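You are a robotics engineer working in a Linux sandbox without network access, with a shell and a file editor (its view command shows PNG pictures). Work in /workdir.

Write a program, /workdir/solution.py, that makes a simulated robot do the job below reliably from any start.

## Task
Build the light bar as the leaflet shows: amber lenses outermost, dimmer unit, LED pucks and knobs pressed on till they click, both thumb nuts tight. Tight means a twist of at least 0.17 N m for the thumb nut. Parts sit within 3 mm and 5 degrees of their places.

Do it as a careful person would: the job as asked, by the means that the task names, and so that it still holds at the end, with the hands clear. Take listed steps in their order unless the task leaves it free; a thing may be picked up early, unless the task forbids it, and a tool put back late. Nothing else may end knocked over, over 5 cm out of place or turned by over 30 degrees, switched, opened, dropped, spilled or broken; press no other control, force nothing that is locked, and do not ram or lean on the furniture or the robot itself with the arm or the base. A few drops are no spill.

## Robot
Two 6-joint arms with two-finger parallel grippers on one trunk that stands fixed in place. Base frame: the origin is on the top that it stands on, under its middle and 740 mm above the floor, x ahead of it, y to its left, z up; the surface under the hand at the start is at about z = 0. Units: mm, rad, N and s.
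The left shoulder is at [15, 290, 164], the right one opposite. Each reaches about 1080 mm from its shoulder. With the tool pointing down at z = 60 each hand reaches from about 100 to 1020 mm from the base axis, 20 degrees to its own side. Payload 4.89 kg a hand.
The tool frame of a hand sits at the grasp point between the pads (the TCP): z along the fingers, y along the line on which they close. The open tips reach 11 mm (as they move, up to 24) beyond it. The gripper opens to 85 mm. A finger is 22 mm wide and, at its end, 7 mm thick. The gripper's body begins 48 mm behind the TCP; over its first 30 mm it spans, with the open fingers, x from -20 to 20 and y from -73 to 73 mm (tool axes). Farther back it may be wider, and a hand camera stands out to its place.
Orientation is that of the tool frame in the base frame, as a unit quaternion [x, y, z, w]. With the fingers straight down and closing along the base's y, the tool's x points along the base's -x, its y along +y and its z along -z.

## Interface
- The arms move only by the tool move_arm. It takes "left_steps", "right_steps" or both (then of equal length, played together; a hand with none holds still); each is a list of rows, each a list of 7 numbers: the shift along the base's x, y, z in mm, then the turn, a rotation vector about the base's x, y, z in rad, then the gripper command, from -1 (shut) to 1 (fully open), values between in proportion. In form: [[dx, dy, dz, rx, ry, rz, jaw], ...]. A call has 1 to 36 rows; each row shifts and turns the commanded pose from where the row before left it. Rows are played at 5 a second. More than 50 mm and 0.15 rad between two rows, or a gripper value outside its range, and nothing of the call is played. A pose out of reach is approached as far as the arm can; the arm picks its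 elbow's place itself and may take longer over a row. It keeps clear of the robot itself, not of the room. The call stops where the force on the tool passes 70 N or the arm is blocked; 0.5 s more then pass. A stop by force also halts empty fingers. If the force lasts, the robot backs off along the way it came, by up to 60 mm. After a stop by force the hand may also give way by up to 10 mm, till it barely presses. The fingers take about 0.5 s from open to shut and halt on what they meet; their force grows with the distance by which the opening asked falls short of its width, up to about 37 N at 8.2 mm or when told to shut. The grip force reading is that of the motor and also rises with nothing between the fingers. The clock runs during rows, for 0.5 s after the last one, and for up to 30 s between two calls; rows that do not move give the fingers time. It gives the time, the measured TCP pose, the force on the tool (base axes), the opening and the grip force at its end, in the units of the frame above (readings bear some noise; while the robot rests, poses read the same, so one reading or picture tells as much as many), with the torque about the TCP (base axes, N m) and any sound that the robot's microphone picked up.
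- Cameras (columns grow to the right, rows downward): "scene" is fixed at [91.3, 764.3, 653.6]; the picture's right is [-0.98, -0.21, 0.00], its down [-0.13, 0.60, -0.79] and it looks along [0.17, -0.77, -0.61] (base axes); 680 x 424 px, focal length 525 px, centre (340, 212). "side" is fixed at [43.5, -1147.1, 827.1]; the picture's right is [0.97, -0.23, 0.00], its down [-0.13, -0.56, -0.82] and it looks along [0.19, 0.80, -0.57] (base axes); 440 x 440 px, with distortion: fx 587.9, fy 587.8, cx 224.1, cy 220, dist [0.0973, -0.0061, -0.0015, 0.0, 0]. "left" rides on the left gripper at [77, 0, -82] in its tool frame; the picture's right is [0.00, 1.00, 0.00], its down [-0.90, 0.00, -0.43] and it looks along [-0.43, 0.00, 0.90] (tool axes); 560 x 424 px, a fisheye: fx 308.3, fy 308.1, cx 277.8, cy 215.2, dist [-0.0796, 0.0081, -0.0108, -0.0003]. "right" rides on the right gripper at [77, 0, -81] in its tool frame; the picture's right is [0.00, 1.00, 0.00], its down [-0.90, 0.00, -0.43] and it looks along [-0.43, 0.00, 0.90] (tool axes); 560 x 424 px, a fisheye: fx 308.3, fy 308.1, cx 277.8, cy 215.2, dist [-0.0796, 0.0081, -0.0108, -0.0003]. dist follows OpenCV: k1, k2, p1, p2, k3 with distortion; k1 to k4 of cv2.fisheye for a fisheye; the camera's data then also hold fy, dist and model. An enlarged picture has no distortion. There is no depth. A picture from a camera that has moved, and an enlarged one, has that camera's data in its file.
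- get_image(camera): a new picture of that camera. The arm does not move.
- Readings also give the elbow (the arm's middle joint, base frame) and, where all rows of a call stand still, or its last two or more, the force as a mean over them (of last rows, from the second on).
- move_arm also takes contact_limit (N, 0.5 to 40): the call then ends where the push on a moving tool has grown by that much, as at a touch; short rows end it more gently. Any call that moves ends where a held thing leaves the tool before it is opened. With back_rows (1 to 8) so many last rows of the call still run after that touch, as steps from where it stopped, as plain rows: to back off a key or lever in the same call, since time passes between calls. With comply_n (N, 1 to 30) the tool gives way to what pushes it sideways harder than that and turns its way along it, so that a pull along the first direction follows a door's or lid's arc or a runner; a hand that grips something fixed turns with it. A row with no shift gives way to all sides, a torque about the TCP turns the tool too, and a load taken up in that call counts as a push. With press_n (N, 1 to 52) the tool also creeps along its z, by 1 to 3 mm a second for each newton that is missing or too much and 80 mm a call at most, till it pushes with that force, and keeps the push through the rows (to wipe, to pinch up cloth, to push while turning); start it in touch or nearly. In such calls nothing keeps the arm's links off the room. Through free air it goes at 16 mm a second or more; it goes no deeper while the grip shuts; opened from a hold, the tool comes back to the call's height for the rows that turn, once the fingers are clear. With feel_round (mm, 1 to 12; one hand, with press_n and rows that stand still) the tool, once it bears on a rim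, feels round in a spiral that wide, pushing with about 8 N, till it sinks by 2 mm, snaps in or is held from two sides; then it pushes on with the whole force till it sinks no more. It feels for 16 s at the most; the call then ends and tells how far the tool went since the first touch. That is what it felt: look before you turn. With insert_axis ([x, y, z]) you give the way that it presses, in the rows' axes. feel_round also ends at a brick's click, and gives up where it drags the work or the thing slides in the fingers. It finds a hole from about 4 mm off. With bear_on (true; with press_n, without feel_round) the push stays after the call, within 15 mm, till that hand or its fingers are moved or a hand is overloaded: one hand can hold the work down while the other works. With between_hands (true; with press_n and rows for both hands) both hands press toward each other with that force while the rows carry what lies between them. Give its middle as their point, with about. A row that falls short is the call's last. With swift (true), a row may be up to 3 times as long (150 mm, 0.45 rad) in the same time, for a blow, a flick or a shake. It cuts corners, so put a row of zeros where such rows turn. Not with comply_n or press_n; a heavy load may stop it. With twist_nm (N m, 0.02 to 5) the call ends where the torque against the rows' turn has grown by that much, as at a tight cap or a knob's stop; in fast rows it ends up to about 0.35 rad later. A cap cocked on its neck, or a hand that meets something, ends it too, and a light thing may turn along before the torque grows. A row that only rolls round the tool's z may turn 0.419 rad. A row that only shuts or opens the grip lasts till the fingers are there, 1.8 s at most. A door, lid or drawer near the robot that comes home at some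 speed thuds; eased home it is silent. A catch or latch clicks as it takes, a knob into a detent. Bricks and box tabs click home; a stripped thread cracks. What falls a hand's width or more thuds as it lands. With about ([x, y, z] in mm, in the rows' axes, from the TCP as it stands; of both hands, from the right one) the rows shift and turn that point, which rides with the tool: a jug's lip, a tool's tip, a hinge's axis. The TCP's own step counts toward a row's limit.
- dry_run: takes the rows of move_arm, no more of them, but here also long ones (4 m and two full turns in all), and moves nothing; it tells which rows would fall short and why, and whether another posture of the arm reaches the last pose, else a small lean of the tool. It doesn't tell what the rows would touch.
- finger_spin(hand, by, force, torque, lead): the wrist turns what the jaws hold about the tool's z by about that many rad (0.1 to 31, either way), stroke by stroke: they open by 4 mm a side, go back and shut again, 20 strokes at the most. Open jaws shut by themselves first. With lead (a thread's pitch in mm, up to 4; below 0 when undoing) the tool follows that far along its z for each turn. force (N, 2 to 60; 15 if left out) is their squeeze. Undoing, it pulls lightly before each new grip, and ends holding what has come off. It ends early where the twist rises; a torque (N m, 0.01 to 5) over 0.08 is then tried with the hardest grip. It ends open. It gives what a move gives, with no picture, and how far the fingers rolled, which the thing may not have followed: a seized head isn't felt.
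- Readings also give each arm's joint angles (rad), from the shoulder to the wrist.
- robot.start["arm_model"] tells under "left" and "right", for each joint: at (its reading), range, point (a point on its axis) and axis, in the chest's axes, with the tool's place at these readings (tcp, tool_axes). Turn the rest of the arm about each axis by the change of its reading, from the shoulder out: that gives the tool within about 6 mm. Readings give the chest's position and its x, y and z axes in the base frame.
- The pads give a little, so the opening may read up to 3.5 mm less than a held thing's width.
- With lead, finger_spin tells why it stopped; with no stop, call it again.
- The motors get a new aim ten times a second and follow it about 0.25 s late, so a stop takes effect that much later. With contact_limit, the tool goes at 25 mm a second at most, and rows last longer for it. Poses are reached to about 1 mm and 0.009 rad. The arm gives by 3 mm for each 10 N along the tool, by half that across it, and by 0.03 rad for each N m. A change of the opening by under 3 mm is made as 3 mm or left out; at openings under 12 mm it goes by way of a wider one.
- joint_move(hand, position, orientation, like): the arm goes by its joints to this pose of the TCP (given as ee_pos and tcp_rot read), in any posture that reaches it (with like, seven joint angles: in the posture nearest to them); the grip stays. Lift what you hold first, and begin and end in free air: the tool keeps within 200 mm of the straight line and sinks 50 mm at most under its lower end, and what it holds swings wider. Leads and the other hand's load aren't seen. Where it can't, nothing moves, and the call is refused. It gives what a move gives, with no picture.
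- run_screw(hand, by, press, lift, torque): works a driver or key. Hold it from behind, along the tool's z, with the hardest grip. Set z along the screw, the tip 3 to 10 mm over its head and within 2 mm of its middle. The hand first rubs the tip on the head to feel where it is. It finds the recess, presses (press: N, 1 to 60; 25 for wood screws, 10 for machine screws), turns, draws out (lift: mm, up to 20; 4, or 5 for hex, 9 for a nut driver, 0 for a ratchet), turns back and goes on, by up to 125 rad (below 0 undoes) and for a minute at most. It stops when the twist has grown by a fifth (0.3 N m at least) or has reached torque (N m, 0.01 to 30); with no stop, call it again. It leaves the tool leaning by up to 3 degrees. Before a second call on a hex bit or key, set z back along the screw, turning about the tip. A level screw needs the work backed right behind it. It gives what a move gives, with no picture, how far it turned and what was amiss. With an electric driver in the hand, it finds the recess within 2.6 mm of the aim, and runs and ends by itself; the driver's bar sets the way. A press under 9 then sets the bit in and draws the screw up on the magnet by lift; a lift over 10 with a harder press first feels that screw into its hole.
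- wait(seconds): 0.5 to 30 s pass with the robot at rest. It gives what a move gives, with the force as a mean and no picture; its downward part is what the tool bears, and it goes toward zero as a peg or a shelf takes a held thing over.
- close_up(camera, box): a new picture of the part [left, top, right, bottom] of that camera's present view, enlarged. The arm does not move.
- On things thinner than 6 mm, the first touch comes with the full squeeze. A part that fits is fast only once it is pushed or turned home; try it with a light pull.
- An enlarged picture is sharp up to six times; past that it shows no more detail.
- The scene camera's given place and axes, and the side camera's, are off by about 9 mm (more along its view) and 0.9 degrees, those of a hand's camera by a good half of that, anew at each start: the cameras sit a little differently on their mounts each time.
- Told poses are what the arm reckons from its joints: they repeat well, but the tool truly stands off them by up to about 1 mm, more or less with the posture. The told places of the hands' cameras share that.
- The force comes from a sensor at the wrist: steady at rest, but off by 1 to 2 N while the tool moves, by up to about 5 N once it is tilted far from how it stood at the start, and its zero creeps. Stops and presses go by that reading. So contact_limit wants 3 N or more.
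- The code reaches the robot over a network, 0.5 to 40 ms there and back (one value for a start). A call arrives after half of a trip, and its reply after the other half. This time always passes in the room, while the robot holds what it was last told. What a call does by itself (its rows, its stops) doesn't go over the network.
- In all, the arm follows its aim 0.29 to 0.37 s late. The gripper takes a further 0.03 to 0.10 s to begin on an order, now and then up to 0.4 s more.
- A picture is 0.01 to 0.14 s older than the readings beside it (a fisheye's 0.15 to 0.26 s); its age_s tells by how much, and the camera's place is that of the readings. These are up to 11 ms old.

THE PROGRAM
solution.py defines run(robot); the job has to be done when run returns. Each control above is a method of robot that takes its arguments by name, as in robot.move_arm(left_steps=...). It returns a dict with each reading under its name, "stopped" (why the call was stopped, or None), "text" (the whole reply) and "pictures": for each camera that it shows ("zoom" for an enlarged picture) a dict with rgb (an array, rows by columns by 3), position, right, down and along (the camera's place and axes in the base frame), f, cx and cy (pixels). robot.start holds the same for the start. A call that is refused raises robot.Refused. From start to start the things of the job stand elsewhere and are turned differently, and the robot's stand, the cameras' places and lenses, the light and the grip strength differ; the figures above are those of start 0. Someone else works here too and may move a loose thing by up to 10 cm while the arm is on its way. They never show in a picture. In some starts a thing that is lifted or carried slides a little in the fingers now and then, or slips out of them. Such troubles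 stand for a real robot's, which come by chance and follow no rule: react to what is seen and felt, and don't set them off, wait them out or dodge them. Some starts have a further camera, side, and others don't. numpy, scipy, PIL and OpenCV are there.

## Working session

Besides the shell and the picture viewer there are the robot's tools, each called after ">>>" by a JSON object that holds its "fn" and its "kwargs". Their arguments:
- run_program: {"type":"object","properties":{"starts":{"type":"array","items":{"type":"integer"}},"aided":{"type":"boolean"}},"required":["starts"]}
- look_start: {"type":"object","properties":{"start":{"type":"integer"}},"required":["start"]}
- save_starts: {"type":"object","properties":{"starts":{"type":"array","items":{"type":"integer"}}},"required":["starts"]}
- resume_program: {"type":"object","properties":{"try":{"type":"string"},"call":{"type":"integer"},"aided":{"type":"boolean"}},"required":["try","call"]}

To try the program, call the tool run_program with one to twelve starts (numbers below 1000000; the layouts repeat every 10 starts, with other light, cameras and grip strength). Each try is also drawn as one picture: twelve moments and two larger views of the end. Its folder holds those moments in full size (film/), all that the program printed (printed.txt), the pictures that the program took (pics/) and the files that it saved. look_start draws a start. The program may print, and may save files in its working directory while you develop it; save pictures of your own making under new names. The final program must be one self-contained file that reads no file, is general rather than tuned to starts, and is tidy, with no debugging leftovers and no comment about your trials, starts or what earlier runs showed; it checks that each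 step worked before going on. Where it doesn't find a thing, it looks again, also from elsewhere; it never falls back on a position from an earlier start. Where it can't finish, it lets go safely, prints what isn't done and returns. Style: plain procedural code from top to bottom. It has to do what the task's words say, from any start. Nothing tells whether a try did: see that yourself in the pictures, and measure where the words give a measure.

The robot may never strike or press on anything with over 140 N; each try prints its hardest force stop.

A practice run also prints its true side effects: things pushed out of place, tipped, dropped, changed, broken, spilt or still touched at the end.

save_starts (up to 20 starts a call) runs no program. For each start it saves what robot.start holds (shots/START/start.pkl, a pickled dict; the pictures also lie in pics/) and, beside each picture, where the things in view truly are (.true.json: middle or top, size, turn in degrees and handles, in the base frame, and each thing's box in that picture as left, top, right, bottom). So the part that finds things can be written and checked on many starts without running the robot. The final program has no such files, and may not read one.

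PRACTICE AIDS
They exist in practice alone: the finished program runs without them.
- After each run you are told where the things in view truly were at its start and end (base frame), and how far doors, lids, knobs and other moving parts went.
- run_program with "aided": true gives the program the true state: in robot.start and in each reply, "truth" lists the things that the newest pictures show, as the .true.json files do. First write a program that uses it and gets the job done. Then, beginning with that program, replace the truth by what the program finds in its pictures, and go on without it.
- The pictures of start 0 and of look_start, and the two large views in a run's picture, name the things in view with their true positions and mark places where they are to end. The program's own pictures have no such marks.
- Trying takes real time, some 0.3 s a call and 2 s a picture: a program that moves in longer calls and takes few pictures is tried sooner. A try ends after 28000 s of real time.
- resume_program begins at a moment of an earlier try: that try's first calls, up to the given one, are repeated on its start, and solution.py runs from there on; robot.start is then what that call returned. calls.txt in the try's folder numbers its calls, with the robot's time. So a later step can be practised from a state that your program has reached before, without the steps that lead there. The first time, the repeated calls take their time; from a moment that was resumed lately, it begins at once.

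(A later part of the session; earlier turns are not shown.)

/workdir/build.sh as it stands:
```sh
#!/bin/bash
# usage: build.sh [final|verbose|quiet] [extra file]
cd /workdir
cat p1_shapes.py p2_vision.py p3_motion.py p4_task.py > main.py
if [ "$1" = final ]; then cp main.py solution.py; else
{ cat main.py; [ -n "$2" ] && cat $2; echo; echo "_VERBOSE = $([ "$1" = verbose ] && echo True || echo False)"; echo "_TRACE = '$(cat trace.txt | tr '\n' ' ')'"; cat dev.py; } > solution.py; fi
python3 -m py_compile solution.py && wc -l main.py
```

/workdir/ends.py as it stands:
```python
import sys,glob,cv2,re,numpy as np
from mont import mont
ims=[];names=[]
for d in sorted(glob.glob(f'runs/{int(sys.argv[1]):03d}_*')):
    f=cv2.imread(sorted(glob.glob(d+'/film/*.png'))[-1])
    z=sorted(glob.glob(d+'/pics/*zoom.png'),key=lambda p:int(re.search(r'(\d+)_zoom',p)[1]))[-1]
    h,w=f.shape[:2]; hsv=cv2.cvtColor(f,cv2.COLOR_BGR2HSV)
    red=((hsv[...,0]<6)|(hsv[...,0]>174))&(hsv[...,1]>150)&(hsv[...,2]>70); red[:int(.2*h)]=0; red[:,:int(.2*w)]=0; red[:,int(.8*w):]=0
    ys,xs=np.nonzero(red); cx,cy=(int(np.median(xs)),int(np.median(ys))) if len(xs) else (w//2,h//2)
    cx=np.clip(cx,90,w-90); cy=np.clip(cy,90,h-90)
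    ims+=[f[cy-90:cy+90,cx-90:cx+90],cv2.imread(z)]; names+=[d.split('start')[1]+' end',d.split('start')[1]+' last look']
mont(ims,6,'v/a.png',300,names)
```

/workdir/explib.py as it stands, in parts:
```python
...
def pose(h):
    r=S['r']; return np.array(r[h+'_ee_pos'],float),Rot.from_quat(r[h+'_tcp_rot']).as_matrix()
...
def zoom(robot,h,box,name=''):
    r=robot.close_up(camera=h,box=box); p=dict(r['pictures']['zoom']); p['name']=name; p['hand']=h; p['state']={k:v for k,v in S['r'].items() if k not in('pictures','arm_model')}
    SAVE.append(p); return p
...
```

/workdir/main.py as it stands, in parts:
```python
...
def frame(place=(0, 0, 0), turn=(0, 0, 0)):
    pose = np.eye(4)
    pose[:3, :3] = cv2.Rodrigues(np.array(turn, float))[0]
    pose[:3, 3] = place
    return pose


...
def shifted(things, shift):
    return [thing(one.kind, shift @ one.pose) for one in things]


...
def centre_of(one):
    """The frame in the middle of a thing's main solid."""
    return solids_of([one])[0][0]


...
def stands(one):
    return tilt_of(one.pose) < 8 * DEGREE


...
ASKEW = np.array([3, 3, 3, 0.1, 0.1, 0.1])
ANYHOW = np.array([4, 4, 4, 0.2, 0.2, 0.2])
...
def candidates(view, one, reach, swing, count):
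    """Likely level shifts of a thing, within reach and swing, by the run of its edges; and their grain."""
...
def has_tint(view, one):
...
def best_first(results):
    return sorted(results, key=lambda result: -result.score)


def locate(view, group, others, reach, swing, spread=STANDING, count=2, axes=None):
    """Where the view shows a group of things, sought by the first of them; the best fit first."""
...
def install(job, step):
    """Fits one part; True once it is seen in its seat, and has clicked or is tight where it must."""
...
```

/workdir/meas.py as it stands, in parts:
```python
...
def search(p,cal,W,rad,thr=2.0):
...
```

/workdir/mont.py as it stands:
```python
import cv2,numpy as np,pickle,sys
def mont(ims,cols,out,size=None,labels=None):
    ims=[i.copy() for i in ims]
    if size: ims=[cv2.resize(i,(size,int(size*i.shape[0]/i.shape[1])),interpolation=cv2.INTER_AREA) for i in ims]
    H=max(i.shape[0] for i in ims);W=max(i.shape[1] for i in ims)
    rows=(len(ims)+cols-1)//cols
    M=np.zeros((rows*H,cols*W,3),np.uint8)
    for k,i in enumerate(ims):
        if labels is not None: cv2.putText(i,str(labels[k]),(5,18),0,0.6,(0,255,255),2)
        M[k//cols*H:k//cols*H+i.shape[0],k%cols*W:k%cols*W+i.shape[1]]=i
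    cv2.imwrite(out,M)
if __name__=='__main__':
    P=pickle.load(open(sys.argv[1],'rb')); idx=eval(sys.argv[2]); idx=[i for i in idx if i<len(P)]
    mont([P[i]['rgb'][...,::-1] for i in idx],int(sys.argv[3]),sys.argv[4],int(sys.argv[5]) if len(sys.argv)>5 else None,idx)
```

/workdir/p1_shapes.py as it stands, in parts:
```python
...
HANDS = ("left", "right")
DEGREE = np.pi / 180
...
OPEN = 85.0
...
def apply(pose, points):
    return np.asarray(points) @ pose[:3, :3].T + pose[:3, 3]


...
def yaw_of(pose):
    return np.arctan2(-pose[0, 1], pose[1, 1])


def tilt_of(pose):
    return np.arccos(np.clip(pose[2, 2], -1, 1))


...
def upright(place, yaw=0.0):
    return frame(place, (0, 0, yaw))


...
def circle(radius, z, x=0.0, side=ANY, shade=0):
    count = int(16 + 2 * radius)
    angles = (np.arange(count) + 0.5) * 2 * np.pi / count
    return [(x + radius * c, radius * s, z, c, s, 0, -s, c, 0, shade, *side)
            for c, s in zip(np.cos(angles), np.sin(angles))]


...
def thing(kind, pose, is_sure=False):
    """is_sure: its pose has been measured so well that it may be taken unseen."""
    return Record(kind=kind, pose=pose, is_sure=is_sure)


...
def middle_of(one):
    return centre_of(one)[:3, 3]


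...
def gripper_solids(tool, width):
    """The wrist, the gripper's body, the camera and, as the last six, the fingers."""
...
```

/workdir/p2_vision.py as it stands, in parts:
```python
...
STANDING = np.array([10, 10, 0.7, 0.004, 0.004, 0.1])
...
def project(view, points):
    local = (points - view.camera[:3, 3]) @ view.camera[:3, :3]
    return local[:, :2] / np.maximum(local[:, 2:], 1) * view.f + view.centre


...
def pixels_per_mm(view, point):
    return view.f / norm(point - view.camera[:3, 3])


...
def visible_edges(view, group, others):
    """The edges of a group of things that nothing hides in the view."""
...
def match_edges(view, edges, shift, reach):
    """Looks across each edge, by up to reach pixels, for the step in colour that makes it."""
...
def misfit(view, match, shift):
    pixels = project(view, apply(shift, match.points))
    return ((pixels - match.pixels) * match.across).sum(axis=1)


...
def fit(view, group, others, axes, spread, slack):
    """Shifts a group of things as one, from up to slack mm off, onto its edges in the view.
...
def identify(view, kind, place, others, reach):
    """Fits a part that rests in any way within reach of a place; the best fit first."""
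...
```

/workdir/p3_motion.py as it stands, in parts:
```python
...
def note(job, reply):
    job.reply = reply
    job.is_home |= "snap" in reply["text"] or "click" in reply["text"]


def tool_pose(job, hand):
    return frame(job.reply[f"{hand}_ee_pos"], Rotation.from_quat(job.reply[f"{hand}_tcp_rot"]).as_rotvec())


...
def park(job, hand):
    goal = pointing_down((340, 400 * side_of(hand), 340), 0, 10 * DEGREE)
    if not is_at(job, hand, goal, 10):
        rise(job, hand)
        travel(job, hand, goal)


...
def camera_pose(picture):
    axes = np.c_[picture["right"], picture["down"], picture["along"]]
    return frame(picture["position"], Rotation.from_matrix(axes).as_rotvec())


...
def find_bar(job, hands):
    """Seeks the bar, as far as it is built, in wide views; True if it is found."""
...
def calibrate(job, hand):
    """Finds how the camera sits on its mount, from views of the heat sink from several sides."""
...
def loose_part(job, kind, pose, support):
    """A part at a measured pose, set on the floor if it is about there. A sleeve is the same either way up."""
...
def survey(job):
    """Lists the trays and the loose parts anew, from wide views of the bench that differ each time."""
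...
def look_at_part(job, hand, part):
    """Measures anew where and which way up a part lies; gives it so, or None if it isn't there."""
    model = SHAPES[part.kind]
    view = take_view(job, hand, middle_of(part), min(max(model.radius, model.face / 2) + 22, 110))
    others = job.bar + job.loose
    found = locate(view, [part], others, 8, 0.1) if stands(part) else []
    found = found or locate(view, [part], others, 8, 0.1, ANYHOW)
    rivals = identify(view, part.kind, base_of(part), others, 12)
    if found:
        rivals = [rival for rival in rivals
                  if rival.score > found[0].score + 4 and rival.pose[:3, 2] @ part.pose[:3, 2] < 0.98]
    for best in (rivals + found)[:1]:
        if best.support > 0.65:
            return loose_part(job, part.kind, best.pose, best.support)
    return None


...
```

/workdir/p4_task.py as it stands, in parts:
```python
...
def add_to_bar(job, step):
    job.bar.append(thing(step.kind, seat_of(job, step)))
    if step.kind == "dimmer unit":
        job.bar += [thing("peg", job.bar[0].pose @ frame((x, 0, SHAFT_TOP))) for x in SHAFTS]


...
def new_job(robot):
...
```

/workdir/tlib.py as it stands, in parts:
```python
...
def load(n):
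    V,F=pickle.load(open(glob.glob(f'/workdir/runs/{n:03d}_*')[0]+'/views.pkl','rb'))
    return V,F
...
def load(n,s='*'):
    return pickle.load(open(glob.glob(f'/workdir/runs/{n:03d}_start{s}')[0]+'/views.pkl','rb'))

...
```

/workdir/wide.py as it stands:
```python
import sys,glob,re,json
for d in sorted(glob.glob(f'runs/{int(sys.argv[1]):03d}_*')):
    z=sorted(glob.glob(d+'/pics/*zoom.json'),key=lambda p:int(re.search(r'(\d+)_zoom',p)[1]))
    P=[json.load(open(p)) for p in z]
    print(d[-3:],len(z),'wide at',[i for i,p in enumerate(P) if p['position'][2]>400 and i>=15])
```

```bash
cd /workdir && cat > rep.py <<'E'
import glob,json,re,time,pickle
exec(''.join(open(f).read() for f in ('p1_shapes.py','p2_vision.py','p3_motion.py','p4_task.py')))
from mont import mont
np.set_printoptions(precision=1,suppress=True,linewidth=200)
_start=pickle.load(open('shots/3/start.pkl','rb'))
class R:
    start=_start
    def dry_run(s,**k): return {'text':''}
def zooms(run,st): return sorted(glob.glob(f'runs/{run:03d}_start{st}/pics/*zoom.png'),key=lambda p:int(re.search(r'(\d+)_zoom',p)[1]))
def rview(job,hand,path,width=OPEN):
    p=json.load(open(path[:-3]+'json')); rgb=cv2.imread(path)[...,::-1]
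    image=cv2.GaussianBlur(rgb.astype(np.float32),(0,0),0.8); tool=camera_pose(p)@inv(job.camera_in_tool[hand])
    return Record(image=image,rgb=rgb,camera=camera_pose(p)@job.mount[hand],f=p['f'],centre=np.array([p['cx'],p['cy']])-.5,noise=1+2*np.median(norm(np.diff(image,axis=1),axis=2)),hand=hand,gripper=gripper_solids(tool,width),tool=tool)
def calibrated(run,st):
    global view_from,make_room,overview
    job=new_job(R()); Z=zooms(run,st); it=iter(Z)
    keep=view_from,make_room,overview
    view_from=lambda job,hand,*a:rview(job,hand,next(it)); make_room=lambda *a:None; overview=lambda job,hand,*a:rview(job,hand,next(it))
    assert find_bar(job,HANDS) and calibrate(job,'left') and calibrate(job,'right')
    view_from,make_room,overview=keep
    return job,Z
def overlay(v,part,others=[]):
    im=v.rgb[...,::-1].copy(); e=visible_edges(v,[part],list(others))
    if len(e):
        fin=max(2.0,0.4*pixels_per_mm(v,e[:,:3].mean(0))); m=match_edges(v,e,np.eye(4),fin)
        good={tuple(p) for p,r in zip(m.points,misfit(v,m,np.eye(4))) if abs(r)<.45*fin}
        for p,q in zip(e[:,:3],project(v,e[:,:3])):
            cv2.circle(im,tuple(int(round(x*16)) for x in q),30,(0,255,0) if tuple(p) in good else (0,0,255),-1,cv2.LINE_AA,4)
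    return im
def show(r,kind): 
    t=thing(kind,r.pose); return f'[{r.support:.2f}/{r.score:.0f} tilt{tilt_of(r.pose)/DEGREE:.0f} ax{r.pose[:3,2].round(2).tolist()} mid{middle_of(t)}]'
E
cat > t32.py <<'E'
exec(open('rep.py').read())
job,Z=calibrated(31,137); print(job.bar[0].pose[:3,3],yaw_of(job.bar[0].pose)/DEGREE)
for s in job.steps[:9]: add_to_bar(job,s)
kind='amber lens'; ims=[];names=[]
for i,h,w in ((58,'left',85),(65,'left',85),(66,'left',85),(67,'right',50),(68,'right',50),(69,'right',50),(70,'right',50)):
    best=None
    for hand in HANDS:
        v=rview(job,hand,Z[i],w); r=fit(v,job.bar,[],upright((253,116,24)),STANDING,2.5)
        if best is None or norm(apply(r.shift,(253,116,24))-(253,116,24))<best[0]: best=(norm(apply(r.shift,(253,116,24))-(253,116,24)),v)
    v=best[1]
    rs=identify(v,kind,np.array([250,113,55]),job.bar,12)
    top=[]
    for r in rs:
        if all(r.pose[:3,2]@t.pose[:3,2]<0.98 for t in top): top.append(r)
    print(i,v.hand,round(best[0],1),'lean',round(180-tilt_of(v.tool)/DEGREE),*[show(r,kind) for r in top[:3]],sep=' ')
    for r in top[:2]: ims.append(overlay(v,thing(kind,r.pose),job.bar)); names.append(f'{i} t{tilt_of(r.pose)/DEGREE:.0f}')
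mont(ims,5,'v/a.png',320,names)
E
python3 t32.py
```

```text
[254.8  12.6   0. ] 91.3809430699954
58 left 0.9 lean 0 [0.82/115 tilt177 ax[-0.05, -0.03, -1.0] mid[248.7 112.7  63.1]] [0.96/75 tilt2 ax[0.03, 0.01, 1.0] mid[248.6 112.7  63.1]] [0.95/72 tilt23 ax[-0.08, 0.38, 0.92] mid[248.5 112.6  63.3]]
65 right 0.4 lean 0 [0.85/121 tilt176 ax[-0.06, -0.04, -1.0] mid[241.7 109.1  64. ]] [0.89/65 tilt4 ax[0.06, 0.04, 1.0] mid[241.7 109.1  64. ]] [0.73/37 tilt30 ax[0.01, 0.49, 0.87] mid[241.4 109.   63. ]]
66 left 0.9 lean 0 [0.97/166 tilt176 ax[-0.07, -0.04, -1.0] mid[248.1 112.8  63. ]] [0.93/70 tilt3 ax[0.05, 0.03, 1.0] mid[248.2 112.9  63.4]] [0.63/23 tilt31 ax[0.13, 0.49, 0.86] mid[255.6 115.9  78.1]]
67 left 0.8 lean 53 [0.93/66 tilt2 ax[0.02, 0.02, 1.0] mid[248.4 113.2  63.4]] [0.67/27 tilt14 ax[0.22, -0.07, 0.97] mid[249.2 112.9  68.2]] [0.66/26 tilt22 ax[0.03, -0.38, 0.92] mid[249.4 112.8  67.2]]
68 right 1.1 lean 0 [0.87/122 tilt176 ax[-0.06, -0.04, -1.0] mid[240.8 111.3  64.1]] [0.75/45 tilt4 ax[0.06, 0.04, 1.0] mid[240.8 111.4  64.3]]
69 left 0.7 lean 52 [0.87/56 tilt1 ax[0.02, 0.01, 1.0] mid[248.4 113.1  63.5]] [0.83/54 tilt16 ax[0.25, -0.12, 0.96] mid[248.2 113.2  64. ]]
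70 right 1.0 lean 0 [0.86/118 tilt176 ax[-0.06, -0.04, -1.0] mid[240.7 111.2  63.9]] [0.74/43 tilt4 ax[0.06, 0.04, 1.0] mid[240.7 111.3  64.1]]
```

View /workdir/v/a.png

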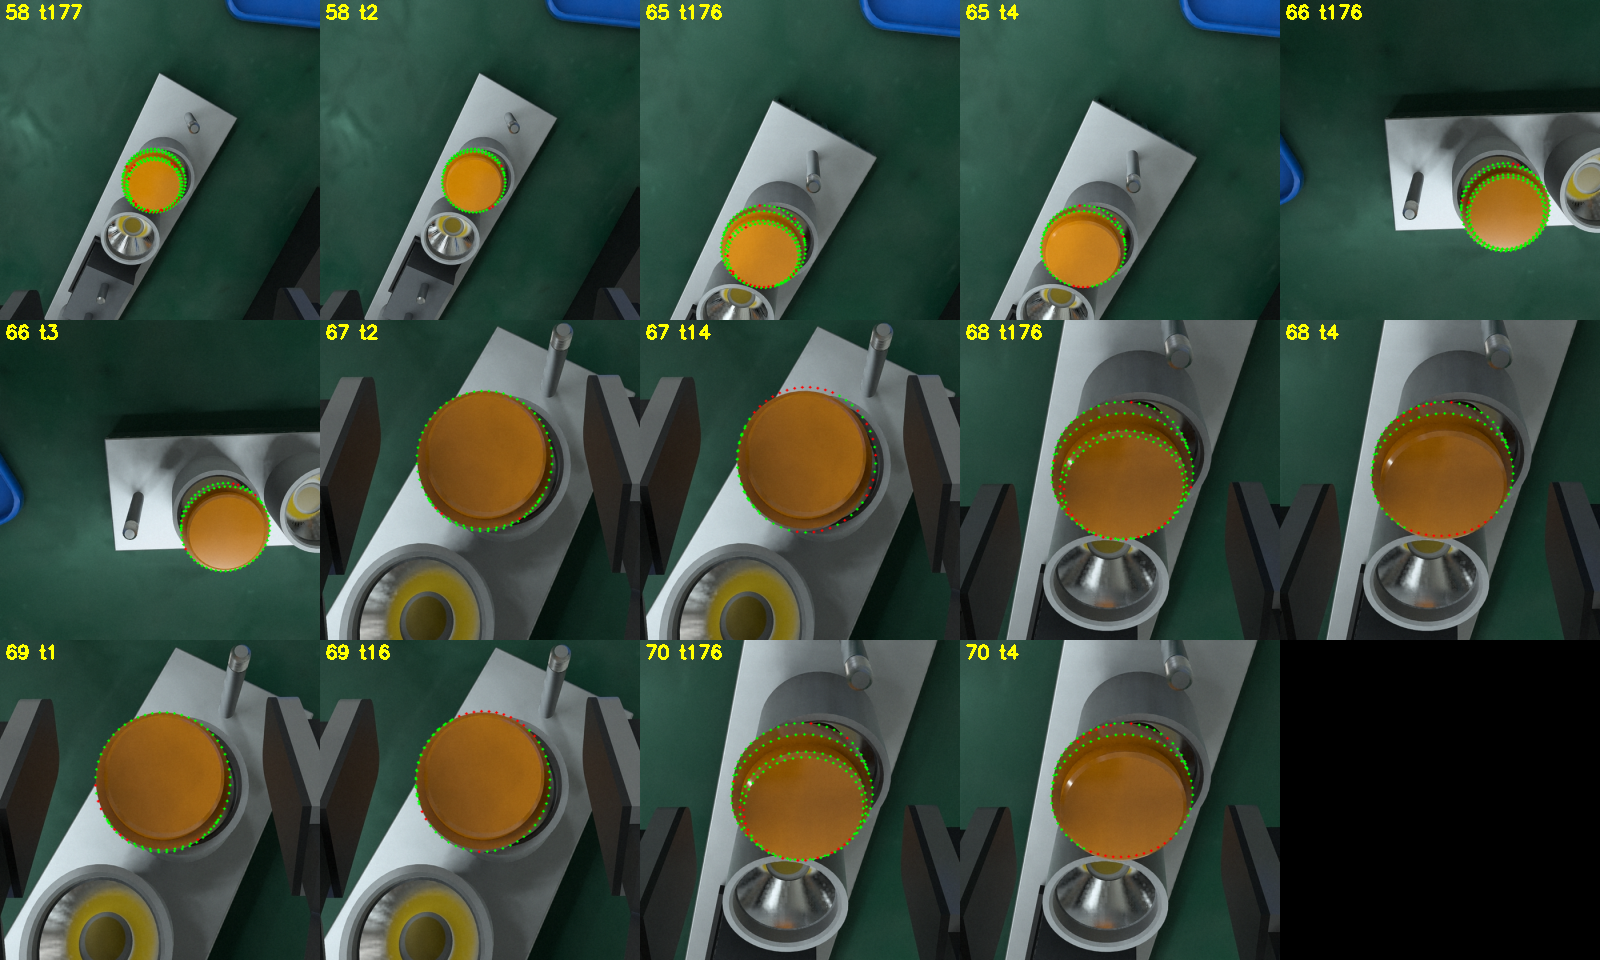

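```bash
cd /workdir && cat > t33.py <<'E'
exec(open('rep.py').read())
job,Z=calibrated(31,137)
for s in job.steps[:9]: add_to_bar(job,s)
kind='amber lens'; ims=[];names=[]
v=rview(job,'left',Z[66]); ref=identify(v,kind,np.array([250,113,55]),job.bar,12)[0]
part=loose_part(job,kind,ref.pose,ref.support)
for i in (67,69,71,73):
    v=rview(job,'left',Z[i],50)
    for sp in (ASKEW,ANYHOW):
        r=fit(v,[part],job.bar,centre_of(part),sp,2.5); print(i,show(r,kind),end=' ')
    print('loc',[show(x,kind) for x in locate(v,[part],job.bar,8,0.1,ANYHOW)], v.noise)
    ims.append(overlay(v,thing(kind,r.pose),job.bar)[60:460,60:460]); names.append(str(i))
    if i==67: ims.append(v.rgb[60:460,60:460,::-1]); names.append('raw')
mont(ims[:3],3,'v/a.png',600,names)
E
python3 t33.py
```

```text
67 [0.94/150 tilt176 ax[-0.07, -0.04, -1.0] mid[248.4 113.2  63.3]] 67 [0.94/150 tilt176 ax[-0.07, -0.04, -1.0] mid[248.4 113.2  63.3]] loc [] 3.1749434
69 [0.94/150 tilt176 ax[-0.07, -0.04, -1.0] mid[248.3 113.2  63.3]] 69 [0.92/146 tilt176 ax[-0.07, -0.04, -1.0] mid[248.3 113.2  63.3]] loc [] 3.191589
71 [0.91/142 tilt176 ax[-0.07, -0.04, -1.0] mid[248.2 113.2  63.2]] 71 [0.91/142 tilt176 ax[-0.07, -0.04, -1.0] mid[248.2 113.2  63.2]] loc [] 3.1965024
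73 [0.94/151 tilt176 ax[-0.07, -0.04, -1.0] mid[248.4 113.1  63.2]] 73 [0.94/151 tilt176 ax[-0.07, -0.04, -1.0] mid[248.4 113.1  63.2]] loc [] 3.203588
```

View /workdir/v/a.png

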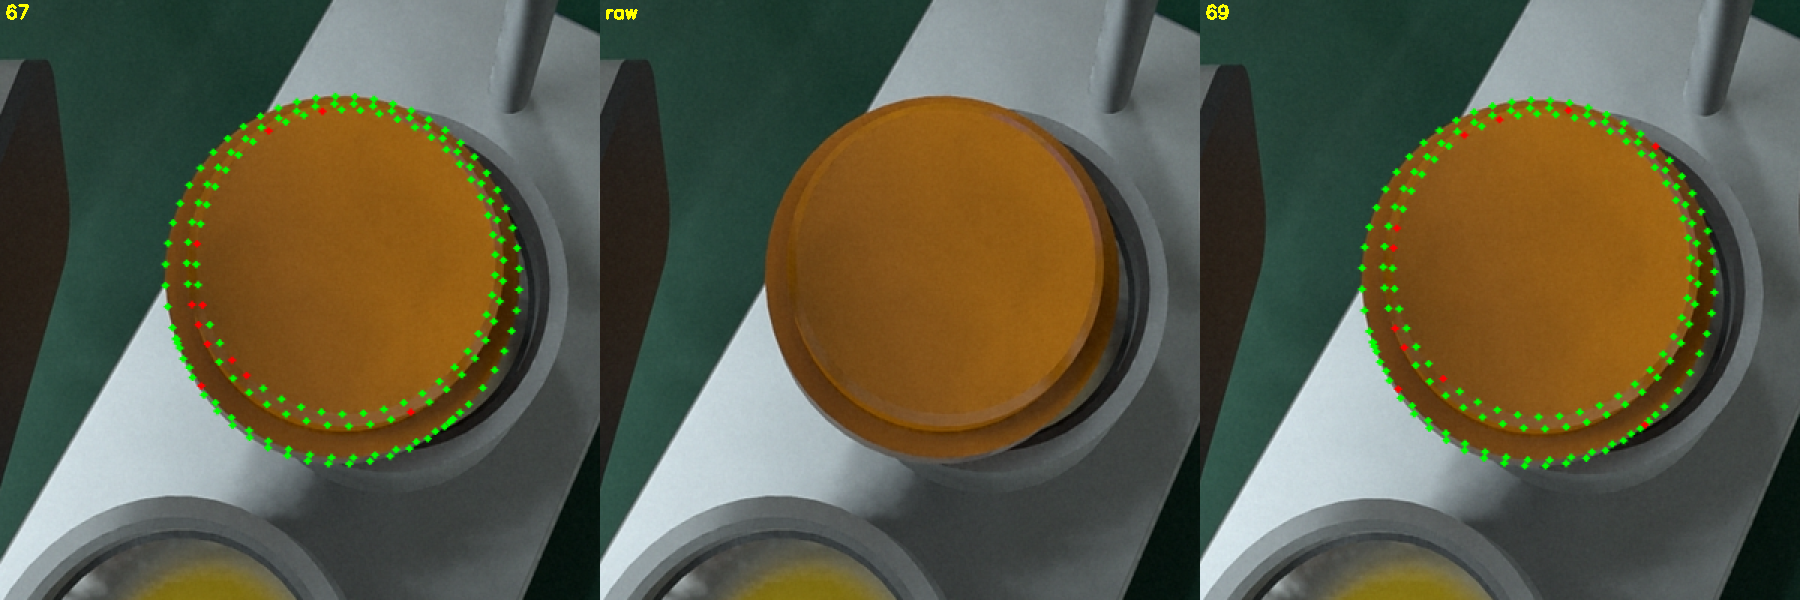

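```bash
cd /workdir && cat > t34.py <<'E'
exec(open('rep.py').read())
job,Z=calibrated(31,137)
for s in job.steps[:9]: add_to_bar(job,s)
kind='amber lens'
v=rview(job,'left',Z[66]); ref=identify(v,kind,np.array([250,113,55]),job.bar,12)[0]
part=loose_part(job,kind,ref.pose,ref.support); print(part.pose[:3,3])
v=rview(job,'left',Z[67],50)
_mt=cv2.matchTemplate
def mt(*a):
    r=_mt(*a); print('max',r.max().round(3),np.unravel_index(r.argmax(),r.shape),r.shape); return r
cv2.matchTemplate=mt
sh,cell=candidates(v,part,8,0.1,2); print(cell,[s[:3,3] for s in sh],has_tint(v,part))
up=thing(kind,part.pose@frame((0,0,19.4),(np.pi,0,0)))
sh,cell=candidates(v,up,8,0.1,2); print(cell,[s[:3,3] for s in sh],has_tint(v,up))
E
python3 t34.py
```

```text
[248.8 113.1  72.7]
max 0.828 (np.int64(22), np.int64(20)) (41, 41)
0.4 [array([0. , 0.8, 0. ]), array([6. , 1.2, 0. ])] True
max 0.95 (np.int64(22), np.int64(21)) (41, 41)
0.4 [array([0.4, 0.8, 0. ]), array([6.4, 1.6, 0. ])] True
```

```bash
cd /workdir && cat >> t34.py <<'E'
cv2.matchTemplate=_mt
sh,cell=candidates(v,part,8,0.1,2)
for s in (np.eye(4),sh[0]):
  for sl in (0.5,1,1.5,2,2.5,2.8,3.5):
    m=shifted([part],s); r=fit(v,m,job.bar,centre_of(m[0]),ANYHOW,sl); print(s[:3,3],sl,show(r,kind))
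E
python3 t34.py
```

```text
[248.8 113.1  72.7]
max 0.828 (np.int64(22), np.int64(20)) (41, 41)
0.4 [array([0. , 0.8, 0. ]), array([6. , 1.2, 0. ])] True
max 0.95 (np.int64(22), np.int64(21)) (41, 41)
0.4 [array([0.4, 0.8, 0. ]), array([6.4, 1.6, 0. ])] True
[0. 0. 0.] 0.5 [0.94/150 tilt176 ax[-0.07, -0.04, -1.0] mid[248.4 113.2  63.3]]
[0. 0. 0.] 1 [0.94/150 tilt176 ax[-0.07, -0.04, -1.0] mid[248.4 113.2  63.3]]
[0. 0. 0.] 1.5 [0.94/150 tilt176 ax[-0.07, -0.04, -1.0] mid[248.4 113.2  63.3]]
[0. 0. 0.] 2 [0.94/150 tilt176 ax[-0.07, -0.04, -1.0] mid[248.4 113.2  63.3]]
[0. 0. 0.] 2.5 [0.94/150 tilt176 ax[-0.07, -0.04, -1.0] mid[248.4 113.2  63.3]]
[0. 0. 0.] 2.8 [0.93/148 tilt176 ax[-0.07, -0.04, -1.0] mid[248.4 113.2  63.3]]
[0. 0. 0.] 3.5 [0.49/-4 tilt178 ax[-0.04, -0.01, -1.0] mid[248.7 113.1  66.8]]
[0.  0.8 0. ] 0.5 [0.94/150 tilt176 ax[-0.07, -0.04, -1.0] mid[248.4 113.2  63.3]]
[0.  0.8 0. ] 1 [0.94/150 tilt176 ax[-0.07, -0.04, -1.0] mid[248.4 113.2  63.3]]
[0.  0.8 0. ] 1.5 [0.94/150 tilt176 ax[-0.07, -0.04, -1.0] mid[248.4 113.2  63.3]]
[0.  0.8 0. ] 2 [0.94/150 tilt176 ax[-0.07, -0.04, -1.0] mid[248.4 113.2  63.3]]
[0.  0.8 0. ] 2.5 [0.54/14 tilt177 ax[-0.05, -0.03, -1.0] mid[248.7 113.2  66.4]]
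[0.  0.8 0. ] 2.8 [0.52/6 tilt178 ax[-0.02, -0.02, -1.0] mid[249.  113.2  66.4]]
[0.  0.8 0. ] 3.5 [0.45/-18 tilt179 ax[-0.01, -0.01, -1.0] mid[248.9 113.   67.2]]
```

```bash
cd /workdir && python3 - <<'E'
s=open('p3_motion.py').read()
old='''    found = locate(view, [part], others, 8, 0.1) if stands(part) else []
    found = found or locate(view, [part], others, 8, 0.1, ANYHOW)
'''
new='''    found = locate(view, [part], others, 8, 0.1)
    if not (found and stands(part)):
        found = best_first(found + locate(view, [part], others, 8, 0.1, ANYHOW))
'''
assert s.count(old)==1
open('p3_motion.py','w').write(s.replace(old,new))
E
cat > t35.py <<'E'
exec(open('rep.py').read())
job,Z=calibrated(31,137)
for s in job.steps[:9]: add_to_bar(job,s)
kind='amber lens'
for ref,h in ((66,'left'),(68,'right'),(58,'left')):
  v=rview(job,h,Z[ref]); r=identify(v,kind,np.array([250,113,55]),job.bar,12)[0]
  part=loose_part(job,kind,r.pose,r.support); print('ref',show(r,kind))
  for i in (67,71,77):
    take_view=lambda *a:rview(job,'left',Z[i],50)
    p=look_at_part(job,'left',part); print(i,p and (round(tilt_of(p.pose)/DEGREE),middle_of(p),p.is_sure))
E
python3 t35.py; grep -n "take_view\|_zoom" runs/031_start137/calls.txt | head -2; for i in 65 68; do ls runs/031_start137/pics/*zoom.json | sort -t/ -k4 -n | sed -n "$((i+1))p"; done
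```

```text
ref [0.97/166 tilt176 ax[-0.07, -0.04, -1.0] mid[248.1 112.8  63. ]]
67 (176, array([248.4, 113.2,  63.3]), np.True_)
71 (176, array([248.2, 113.2,  63.2]), np.True_)
77 (176, array([248.2, 113.2,  63.1]), np.True_)
ref [0.87/122 tilt176 ax[-0.06, -0.04, -1.0] mid[240.8 111.3  64.1]]
67 (176, array([248.4, 113.2,  63.3]), np.True_)
71 (176, array([248.2, 113.2,  63.2]), np.True_)
77 (176, array([248.2, 113.2,  63.2]), np.True_)
ref [0.82/115 tilt177 ax[-0.05, -0.03, -1.0] mid[248.7 112.7  63.1]]
67 (176, array([248.4, 113.2,  63.3]), np.True_)
71 (176, array([248.2, 113.2,  63.2]), np.True_)
77 (176, array([248.2, 113.2,  63.1]), np.True_)
runs/031_start137/pics/521_zoom.json
runs/031_start137/pics/565_zoom.json
```

```bash
cd /workdir && cat > t36.py <<'E'
exec(open('rep.py').read())
job,Z=calibrated(31,137)
for s in job.steps[:9]: add_to_bar(job,s)
for i in (65,68):
  for h in HANDS:
    v=rview(job,h,Z[i],50); r=fit(v,job.bar,[],upright((253,116,24)),STANDING,2.5)
    print(i,h,round(r.support,2),show(identify(v,'amber lens',np.array([250,113,55]),job.bar,12)[0],'amber lens'))
o=json.load(open('runs/031_start137/pics/000_left.json')); o2=json.load(open('runs/031_start137/pics/000_right.json'))
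open('state137.txt','w').write(repr(dict(mount={h:job.mount[h].tolist() for h in HANDS},bar=job.bar[0].pose.tolist(),optics={'left':o,'right':o2})))
E
python3 t36.py; sed -n '408,424p' runs/031_start137/calls.txt | tr '\n' ';'
```

```text
65 left 0.63 [0.86/123 tilt176 ax[-0.06, -0.04, -1.0] mid[248.4 112.7  63.1]]
65 right 0.13 [0.85/121 tilt176 ax[-0.06, -0.04, -1.0] mid[241.7 109.1  64. ]]
68 left 0.62 [0.86/120 tilt176 ax[-0.06, -0.04, -1.0] mid[248.5 112.9  63.2]]
68 right 0.14 [0.87/122 tilt176 ax[-0.06, -0.04, -1.0] mid[240.8 111.3  64.1]]
408 588.8 s dry_run;409 588.8 s dry_run;410 589.2 s dry_run;411 589.3 s dry_run;412 594.2 s move_arm;413 597.3 s move_arm;414 598.3 s wait;415 598.4 s close_up;416 614.7 s move_arm;417 616.2 s move_arm;418 618.3 s move_arm;419 618.4 s dry_run;420 623.9 s move_arm;421 624.9 s wait;422 624.9 s close_up;423 625.9 s move_arm;424 628.9 s move_arm;
```

>>> {"fn": "save_starts", "kwargs": {"starts": [137]}}

```text
shots/137: start.pkl, pics/000_scene.true.json, pics/000_right.true.json, pics/000_left.true.json, pics/000_side.true.json
```

```bash
cd /workdir && python3 - <<'E'
import pickle,numpy as np
st=pickle.load(open('shots/137/start.pkl','rb'))
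S=eval(open('state137.txt').read())
def clean(x):
    if isinstance(x,dict): return {k:clean(v) for k,v in x.items() if k not in('rgb','text','truth')}
    if isinstance(x,np.ndarray): return x.tolist()
    if isinstance(x,(list,tuple)): return [clean(v) for v in x]
    if isinstance(x,np.generic): return x.item()
    return x
open('x6.py','w').write(f'''

_START = {clean(st)!r}
_S = {dict(mount=S['mount'],bar=S['bar'])!r}
def run(robot):
    now = robot.start
    for p in _START['pictures'].values(): p['rgb'] = np.zeros((424, 560, 3))
    robot.start = _START
    job = new_job(robot); job.reply = now
    note(job, robot.wait(seconds=0.5))
    job.mount = {{h: np.array(m) for h, m in _S['mount'].items()}}
    job.bar = shifted(job.bar, np.array(_S['bar']) @ inv(job.bar[0].pose))
    for _ in range(9): add_to_bar(job, job.steps.pop(0))
    job.surveys = 1
    for hand in HANDS: job.aim[hand] = tool_pose(job, hand)
    for hand in HANDS: park(job, hand)
    survey(job)
    for _ in range(3):
        if install(job, job.steps[0]): print('done', job.steps.pop(0).kind)
    for hand in HANDS: park(job, hand)
''')
E
./build.sh quiet x6.py; cat summ.py | head -30
```

```text
1580 main.py
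import sys,re,glob
# one line per install; anomalies listed
for d in sorted(glob.glob(f'runs/{int(sys.argv[1]):03d}_*')):
    if len(sys.argv)>3 and not d.endswith('start'+sys.argv[3]): continue
    full=len(sys.argv)>2 and sys.argv[2]=='f'
    L=(open(d+'/log.txt').read()+open(d+'/printed.txt').read()).split('\n'); print('==',d,[l for l in L if l.startswith(('END','Not done','The ','A call','Trace'))])
    cur=None;out=[];inheld=False
    def flush():
        if cur and (full or cur['odd']): print(' ',cur['name'][:22].ljust(22),' '.join(cur['s']))
    for l in L:
        t=l.strip()
        if t.startswith('< calibrate') and full: print(' ',t[:150])
        if t.startswith('> install'): flush(); cur=dict(name=t[11:].split(' #')[0],s=['#'+t.split('#')[1].split()[0]],odd=False); last=None
        if not cur: continue
        s=cur['s']
        if t.startswith('< plan_grasp'):
            m=re.search(r'\((\w+),(-?[\d.]+),(-?[\d.]+),(\d+),(-?\d+)',t)
            s.append(f'{m[1][0].upper()}{round(float(m[3])*57.3)}'+(f'/{m[4]},{m[5]}' if m[4]+m[5]!='00' else '') if m else 'NOPLAN'); cur['odd']|=not m
        m=re.match(r'fit v(\d+) (.*?) (\d+) sup ([\d.]+)/(\d+) \[(.*?)\] \[(.*?)\]',t)
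        if m and not (inheld and last and last[1]==m[1] and float(m[4])*int(m[5])<=1.1*float(last[4])*int(last[5])): last=m
        if t.startswith('> look_at_held'): inheld=True
        if t.startswith('< look_at_held'): inheld=False
        if t.startswith('< look_at_held'):
            x=[float(a) for a in last[6].split()]; r=[float(a) for a in last[7].split()]
            big=abs(x[0])>1.5 or abs(x[2])>1.5 or abs(r[1])>2 or float(last[4])<.75 or 'False' in t
            s.append(f'held[v{last[1]} {last[4]} x{x[0]:.1f} z{x[2]:.1f} r{r[1]:.1f}]'+('!' if big else '')); cur['odd']|=big
        if t.startswith('< look_at_bar'):
            s.append(f'bar{last[4]}' + ('NONE' if 'None' in t else '')); cur['odd']|='None' in t or float(last[4])<.68
        if t.startswith('< hover_by_seat') and last[3]=='1' and last[2]!='heat sink':
            s.append(f'{last[2][:3]}[{last[4]} {" ".join("%.1f"%float(a) for a in last[6].split()[:2])}]')
```

>>> {"fn": "resume_program", "kwargs": {"try": "031_start137", "call": 481}}

```text
start 137: the program ran to its end; ended at 1141 s after 262 calls; force stops 0; side effects: none; picture: runs/033_start137/film.png
truly, at the start (base frame, mm): heat sink middle [255.0, 12.0, 40.0], turned -89.0 degrees; reflector cup middle [277.0, 445.0, 21.0], turned -66.0 degrees; amber lens middle [259.0, -229.0, 13.0], turned -101.0 degrees; reflector cup middle [342.0, 477.0, 21.0], turned -66.0 degrees; opal lens middle [315.0, -316.0, 13.0], turned -101.0 degrees; reflector cup middle [369.0, 410.0, 21.0], turned -66.0 degrees; opal lens middle [243.0, -300.0, 13.0], turned -101.0 degrees; reflector cup middle [402.0, 345.0, 21.0], turned -66.0 degrees; amber lens middle [331.0, -242.0, 13.0], turned -101.0 degrees; light bar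 cover middle [429.0, 10.0, 23.0], turned 100.0 degrees; spacer sleeve middle [227.0, -374.0, 25.0], turned -101.0 degrees; spacer sleeve middle [286.0, -386.0, 25.0], turned -101.0 degrees; dimmer unit middle [209.0, 411.0, 32.0], turned -63.0 degrees; led puck middle [239.0, 339.0, 10.0], turned -66.0 degrees; led puck middle [269.0, 282.0, 10.0], turned -66.0 degrees; led puck middle [332.0, 308.0, 10.0], turned -66.0 degrees
truly, at the end (base frame, mm): heat sink middle [255.0, 12.0, 40.0], turned -89.0 degrees; reflector cup middle [258.0, -92.0, 41.0], turned -139.0 degrees; amber lens middle [258.0, -92.0, 61.0], turned -70.0 degrees; reflector cup middle [257.0, -43.0, 41.0], turned -154.0 degrees; opal lens middle [315.0, -316.0, 13.0], turned -101.0 degrees; reflector cup middle [254.0, 68.0, 41.0], turned -125.0 degrees; opal lens middle [254.0, 68.0, 61.0], turned -70.0 degrees; reflector cup middle [253.0, 116.0, 41.0], turned -94.0 degrees; amber lens middle [253.0, 116.0, 61.0], turned -130.0 degrees; light bar cover middle [429.0, 10.0, 23.0], turned 100.0 degrees; spacer sleeve middle [227.0, -374.0, 25.0], turned -101.0 degrees; spacer sleeve middle [286.0, -386.0, 25.0], turned -101.0 degrees; dimmer unit middle [255.0, 12.0, 52.0], turned -88.0 degrees; led puck middle [254.0, 68.0, 30.0], turned -109.0 degrees; led puck middle [258.0, -92.0, 30.0], turned -100.0 degrees; led puck middle [257.0, -44.0, 30.0], turned -124.0 degrees
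done amber lens
done amber lens
done opal lens
END calls 262 dry 131 views 26 real 296 bar 17
```

```bash
cd /workdir && grep -E "^ *(< (plan_grasp|look_at_part|pick|set_down|install|seek|lower_onto_seat|inspect))" runs/033_start137/log.txt | cut -c1-170; python3 ends.py 31; python3 wide.py 31
```

```text
  < seek True amber lens[248.75, 113.14, 72.74, 0.07, 175.56]
    < plan_grasp (left,5.24,0.92,3,0,rank10.5) 
    < look_at_part amber lens[248.98, 113.47, 73.1, 0.08, 175.64] 
  < pick None HELD
  < lower_onto_seat False 
  < set_down None amber lens[320.08, 309.7, 23.4, -90.5, 90.0]
    < plan_grasp (right,1.56,-0.52,0,0,rank0.9) 
    < look_at_part amber lens[321.76, 309.87, 23.4, -94.35, 89.97] 
  < pick None HELD
  < lower_onto_seat False 
  < set_down None amber lens[365.02, -105.0, 0.03, 29.13, 0.09]
    < plan_grasp (right,0.79,0.00,0,0,rank1.1) 
    < look_at_part amber lens[365.31, -106.34, 0.06, 29.13, 0.2] 
  < pick None HELD
  < lower_onto_seat True 
  < inspect (amber lens[252.58, 116.1, 51.83, 91.59, 0.18],True) 
< install True 
    < plan_grasp (right,0.79,0.00,0,0,rank1.1) 
    < look_at_part amber lens[258.51, -229.12, 4.45, 90.0, 0.17] 
  < pick None HELD
  < lower_onto_seat True 
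  < inspect (amber lens[258.0, -91.36, 51.96, 91.46, 0.55],True) 
< install True 
    < plan_grasp (right,0.79,0.13,0,0,rank1.6) 
    < look_at_part opal lens[242.19, -299.39, 4.43, 90.0, 0.11] 
  < pick None HELD
  < lower_onto_seat True 
  < inspect (opal lens[253.87, 68.23, 51.95, 91.31, 0.51],True) 
< install True 
130 100 wide at [20, 21, 22, 23]
131 97 wide at []
132 95 wide at []
133 95 wide at []
134 108 wide at [28, 29, 30, 31, 83, 84, 85, 86, 87]
135 100 wide at [36, 37, 38, 39]
136 95 wide at []
137 82 wide at [36, 37, 38, 39, 61, 62, 63, 64]
138 96 wide at []
139 100 wide at [16, 17, 18, 19]
```

View /workdir/v/a.png

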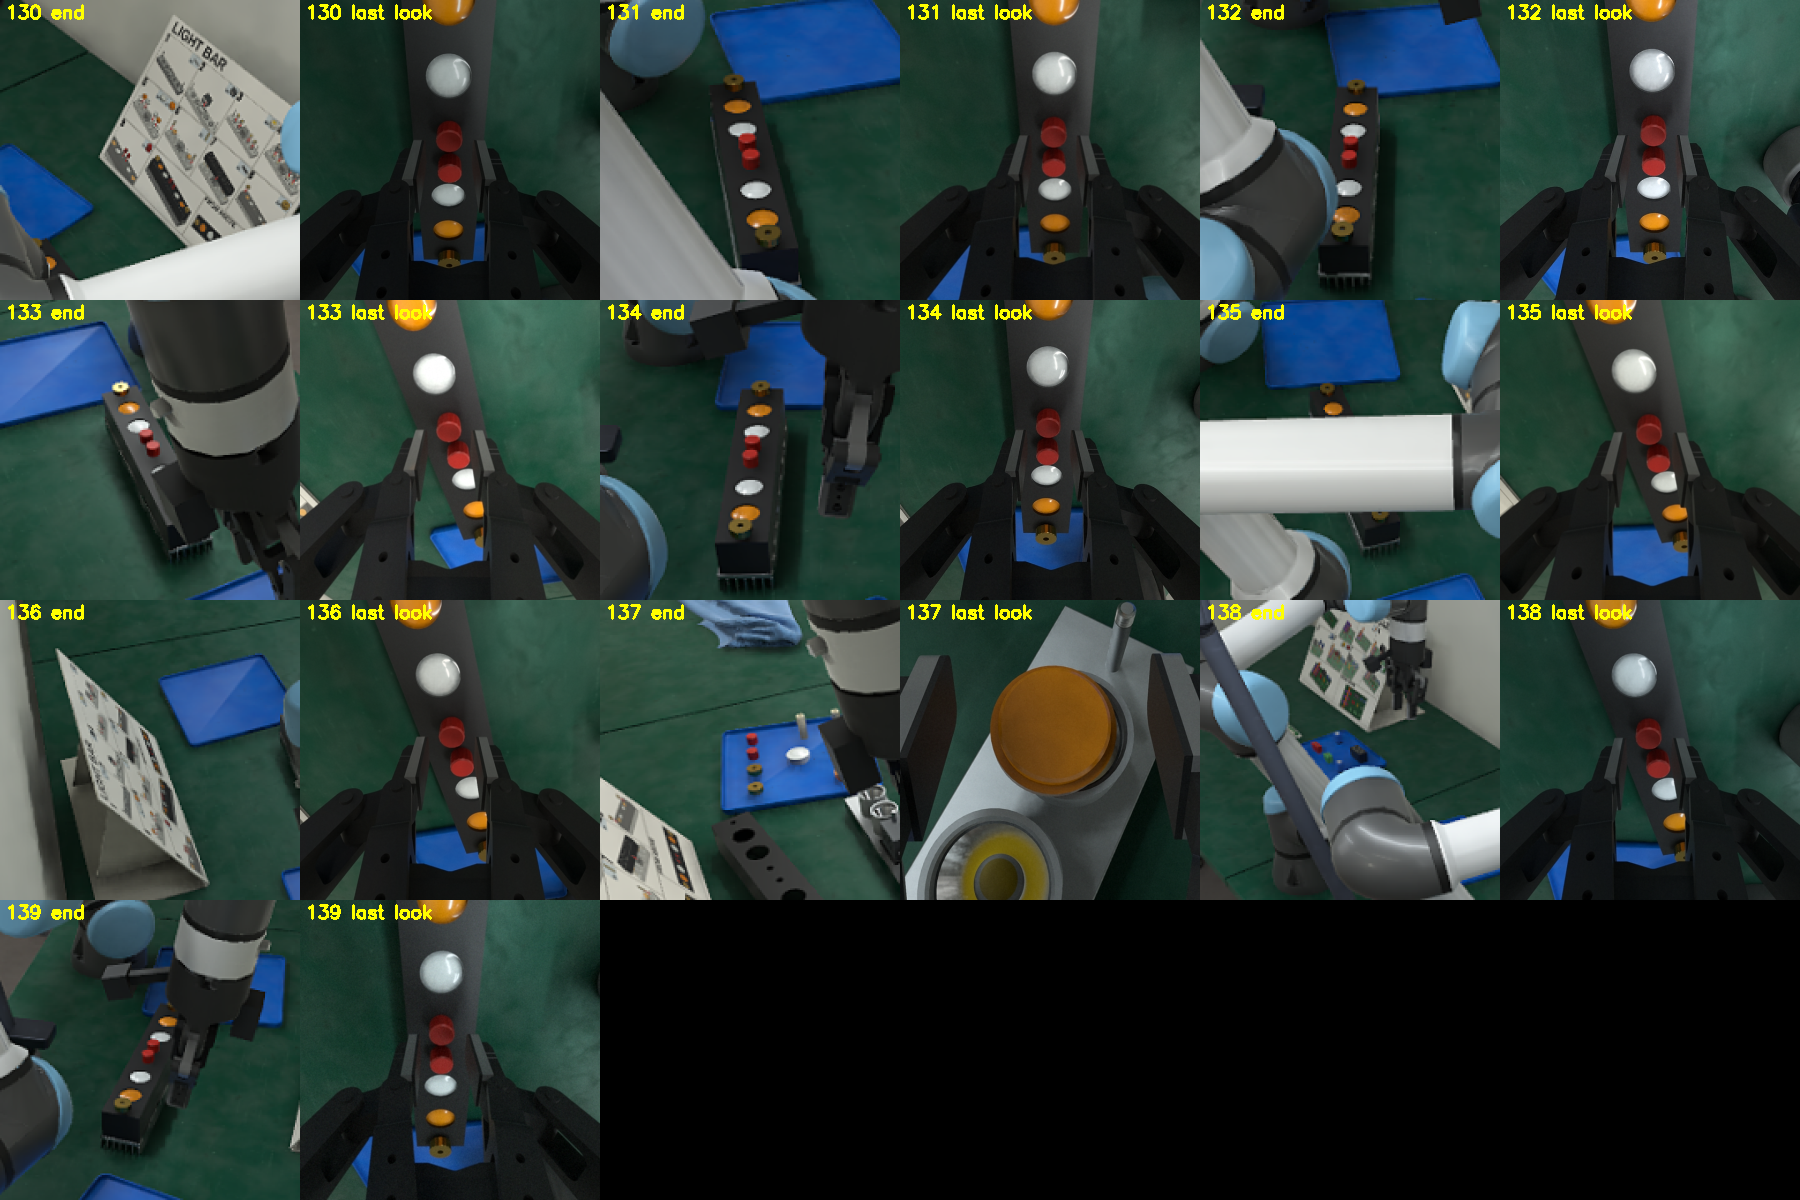

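```bash
cd /workdir && ./build.sh final && mkdir -p old/v8 && cp p?_*.py solution.py old/v8/
```

```text
1580 main.py
```

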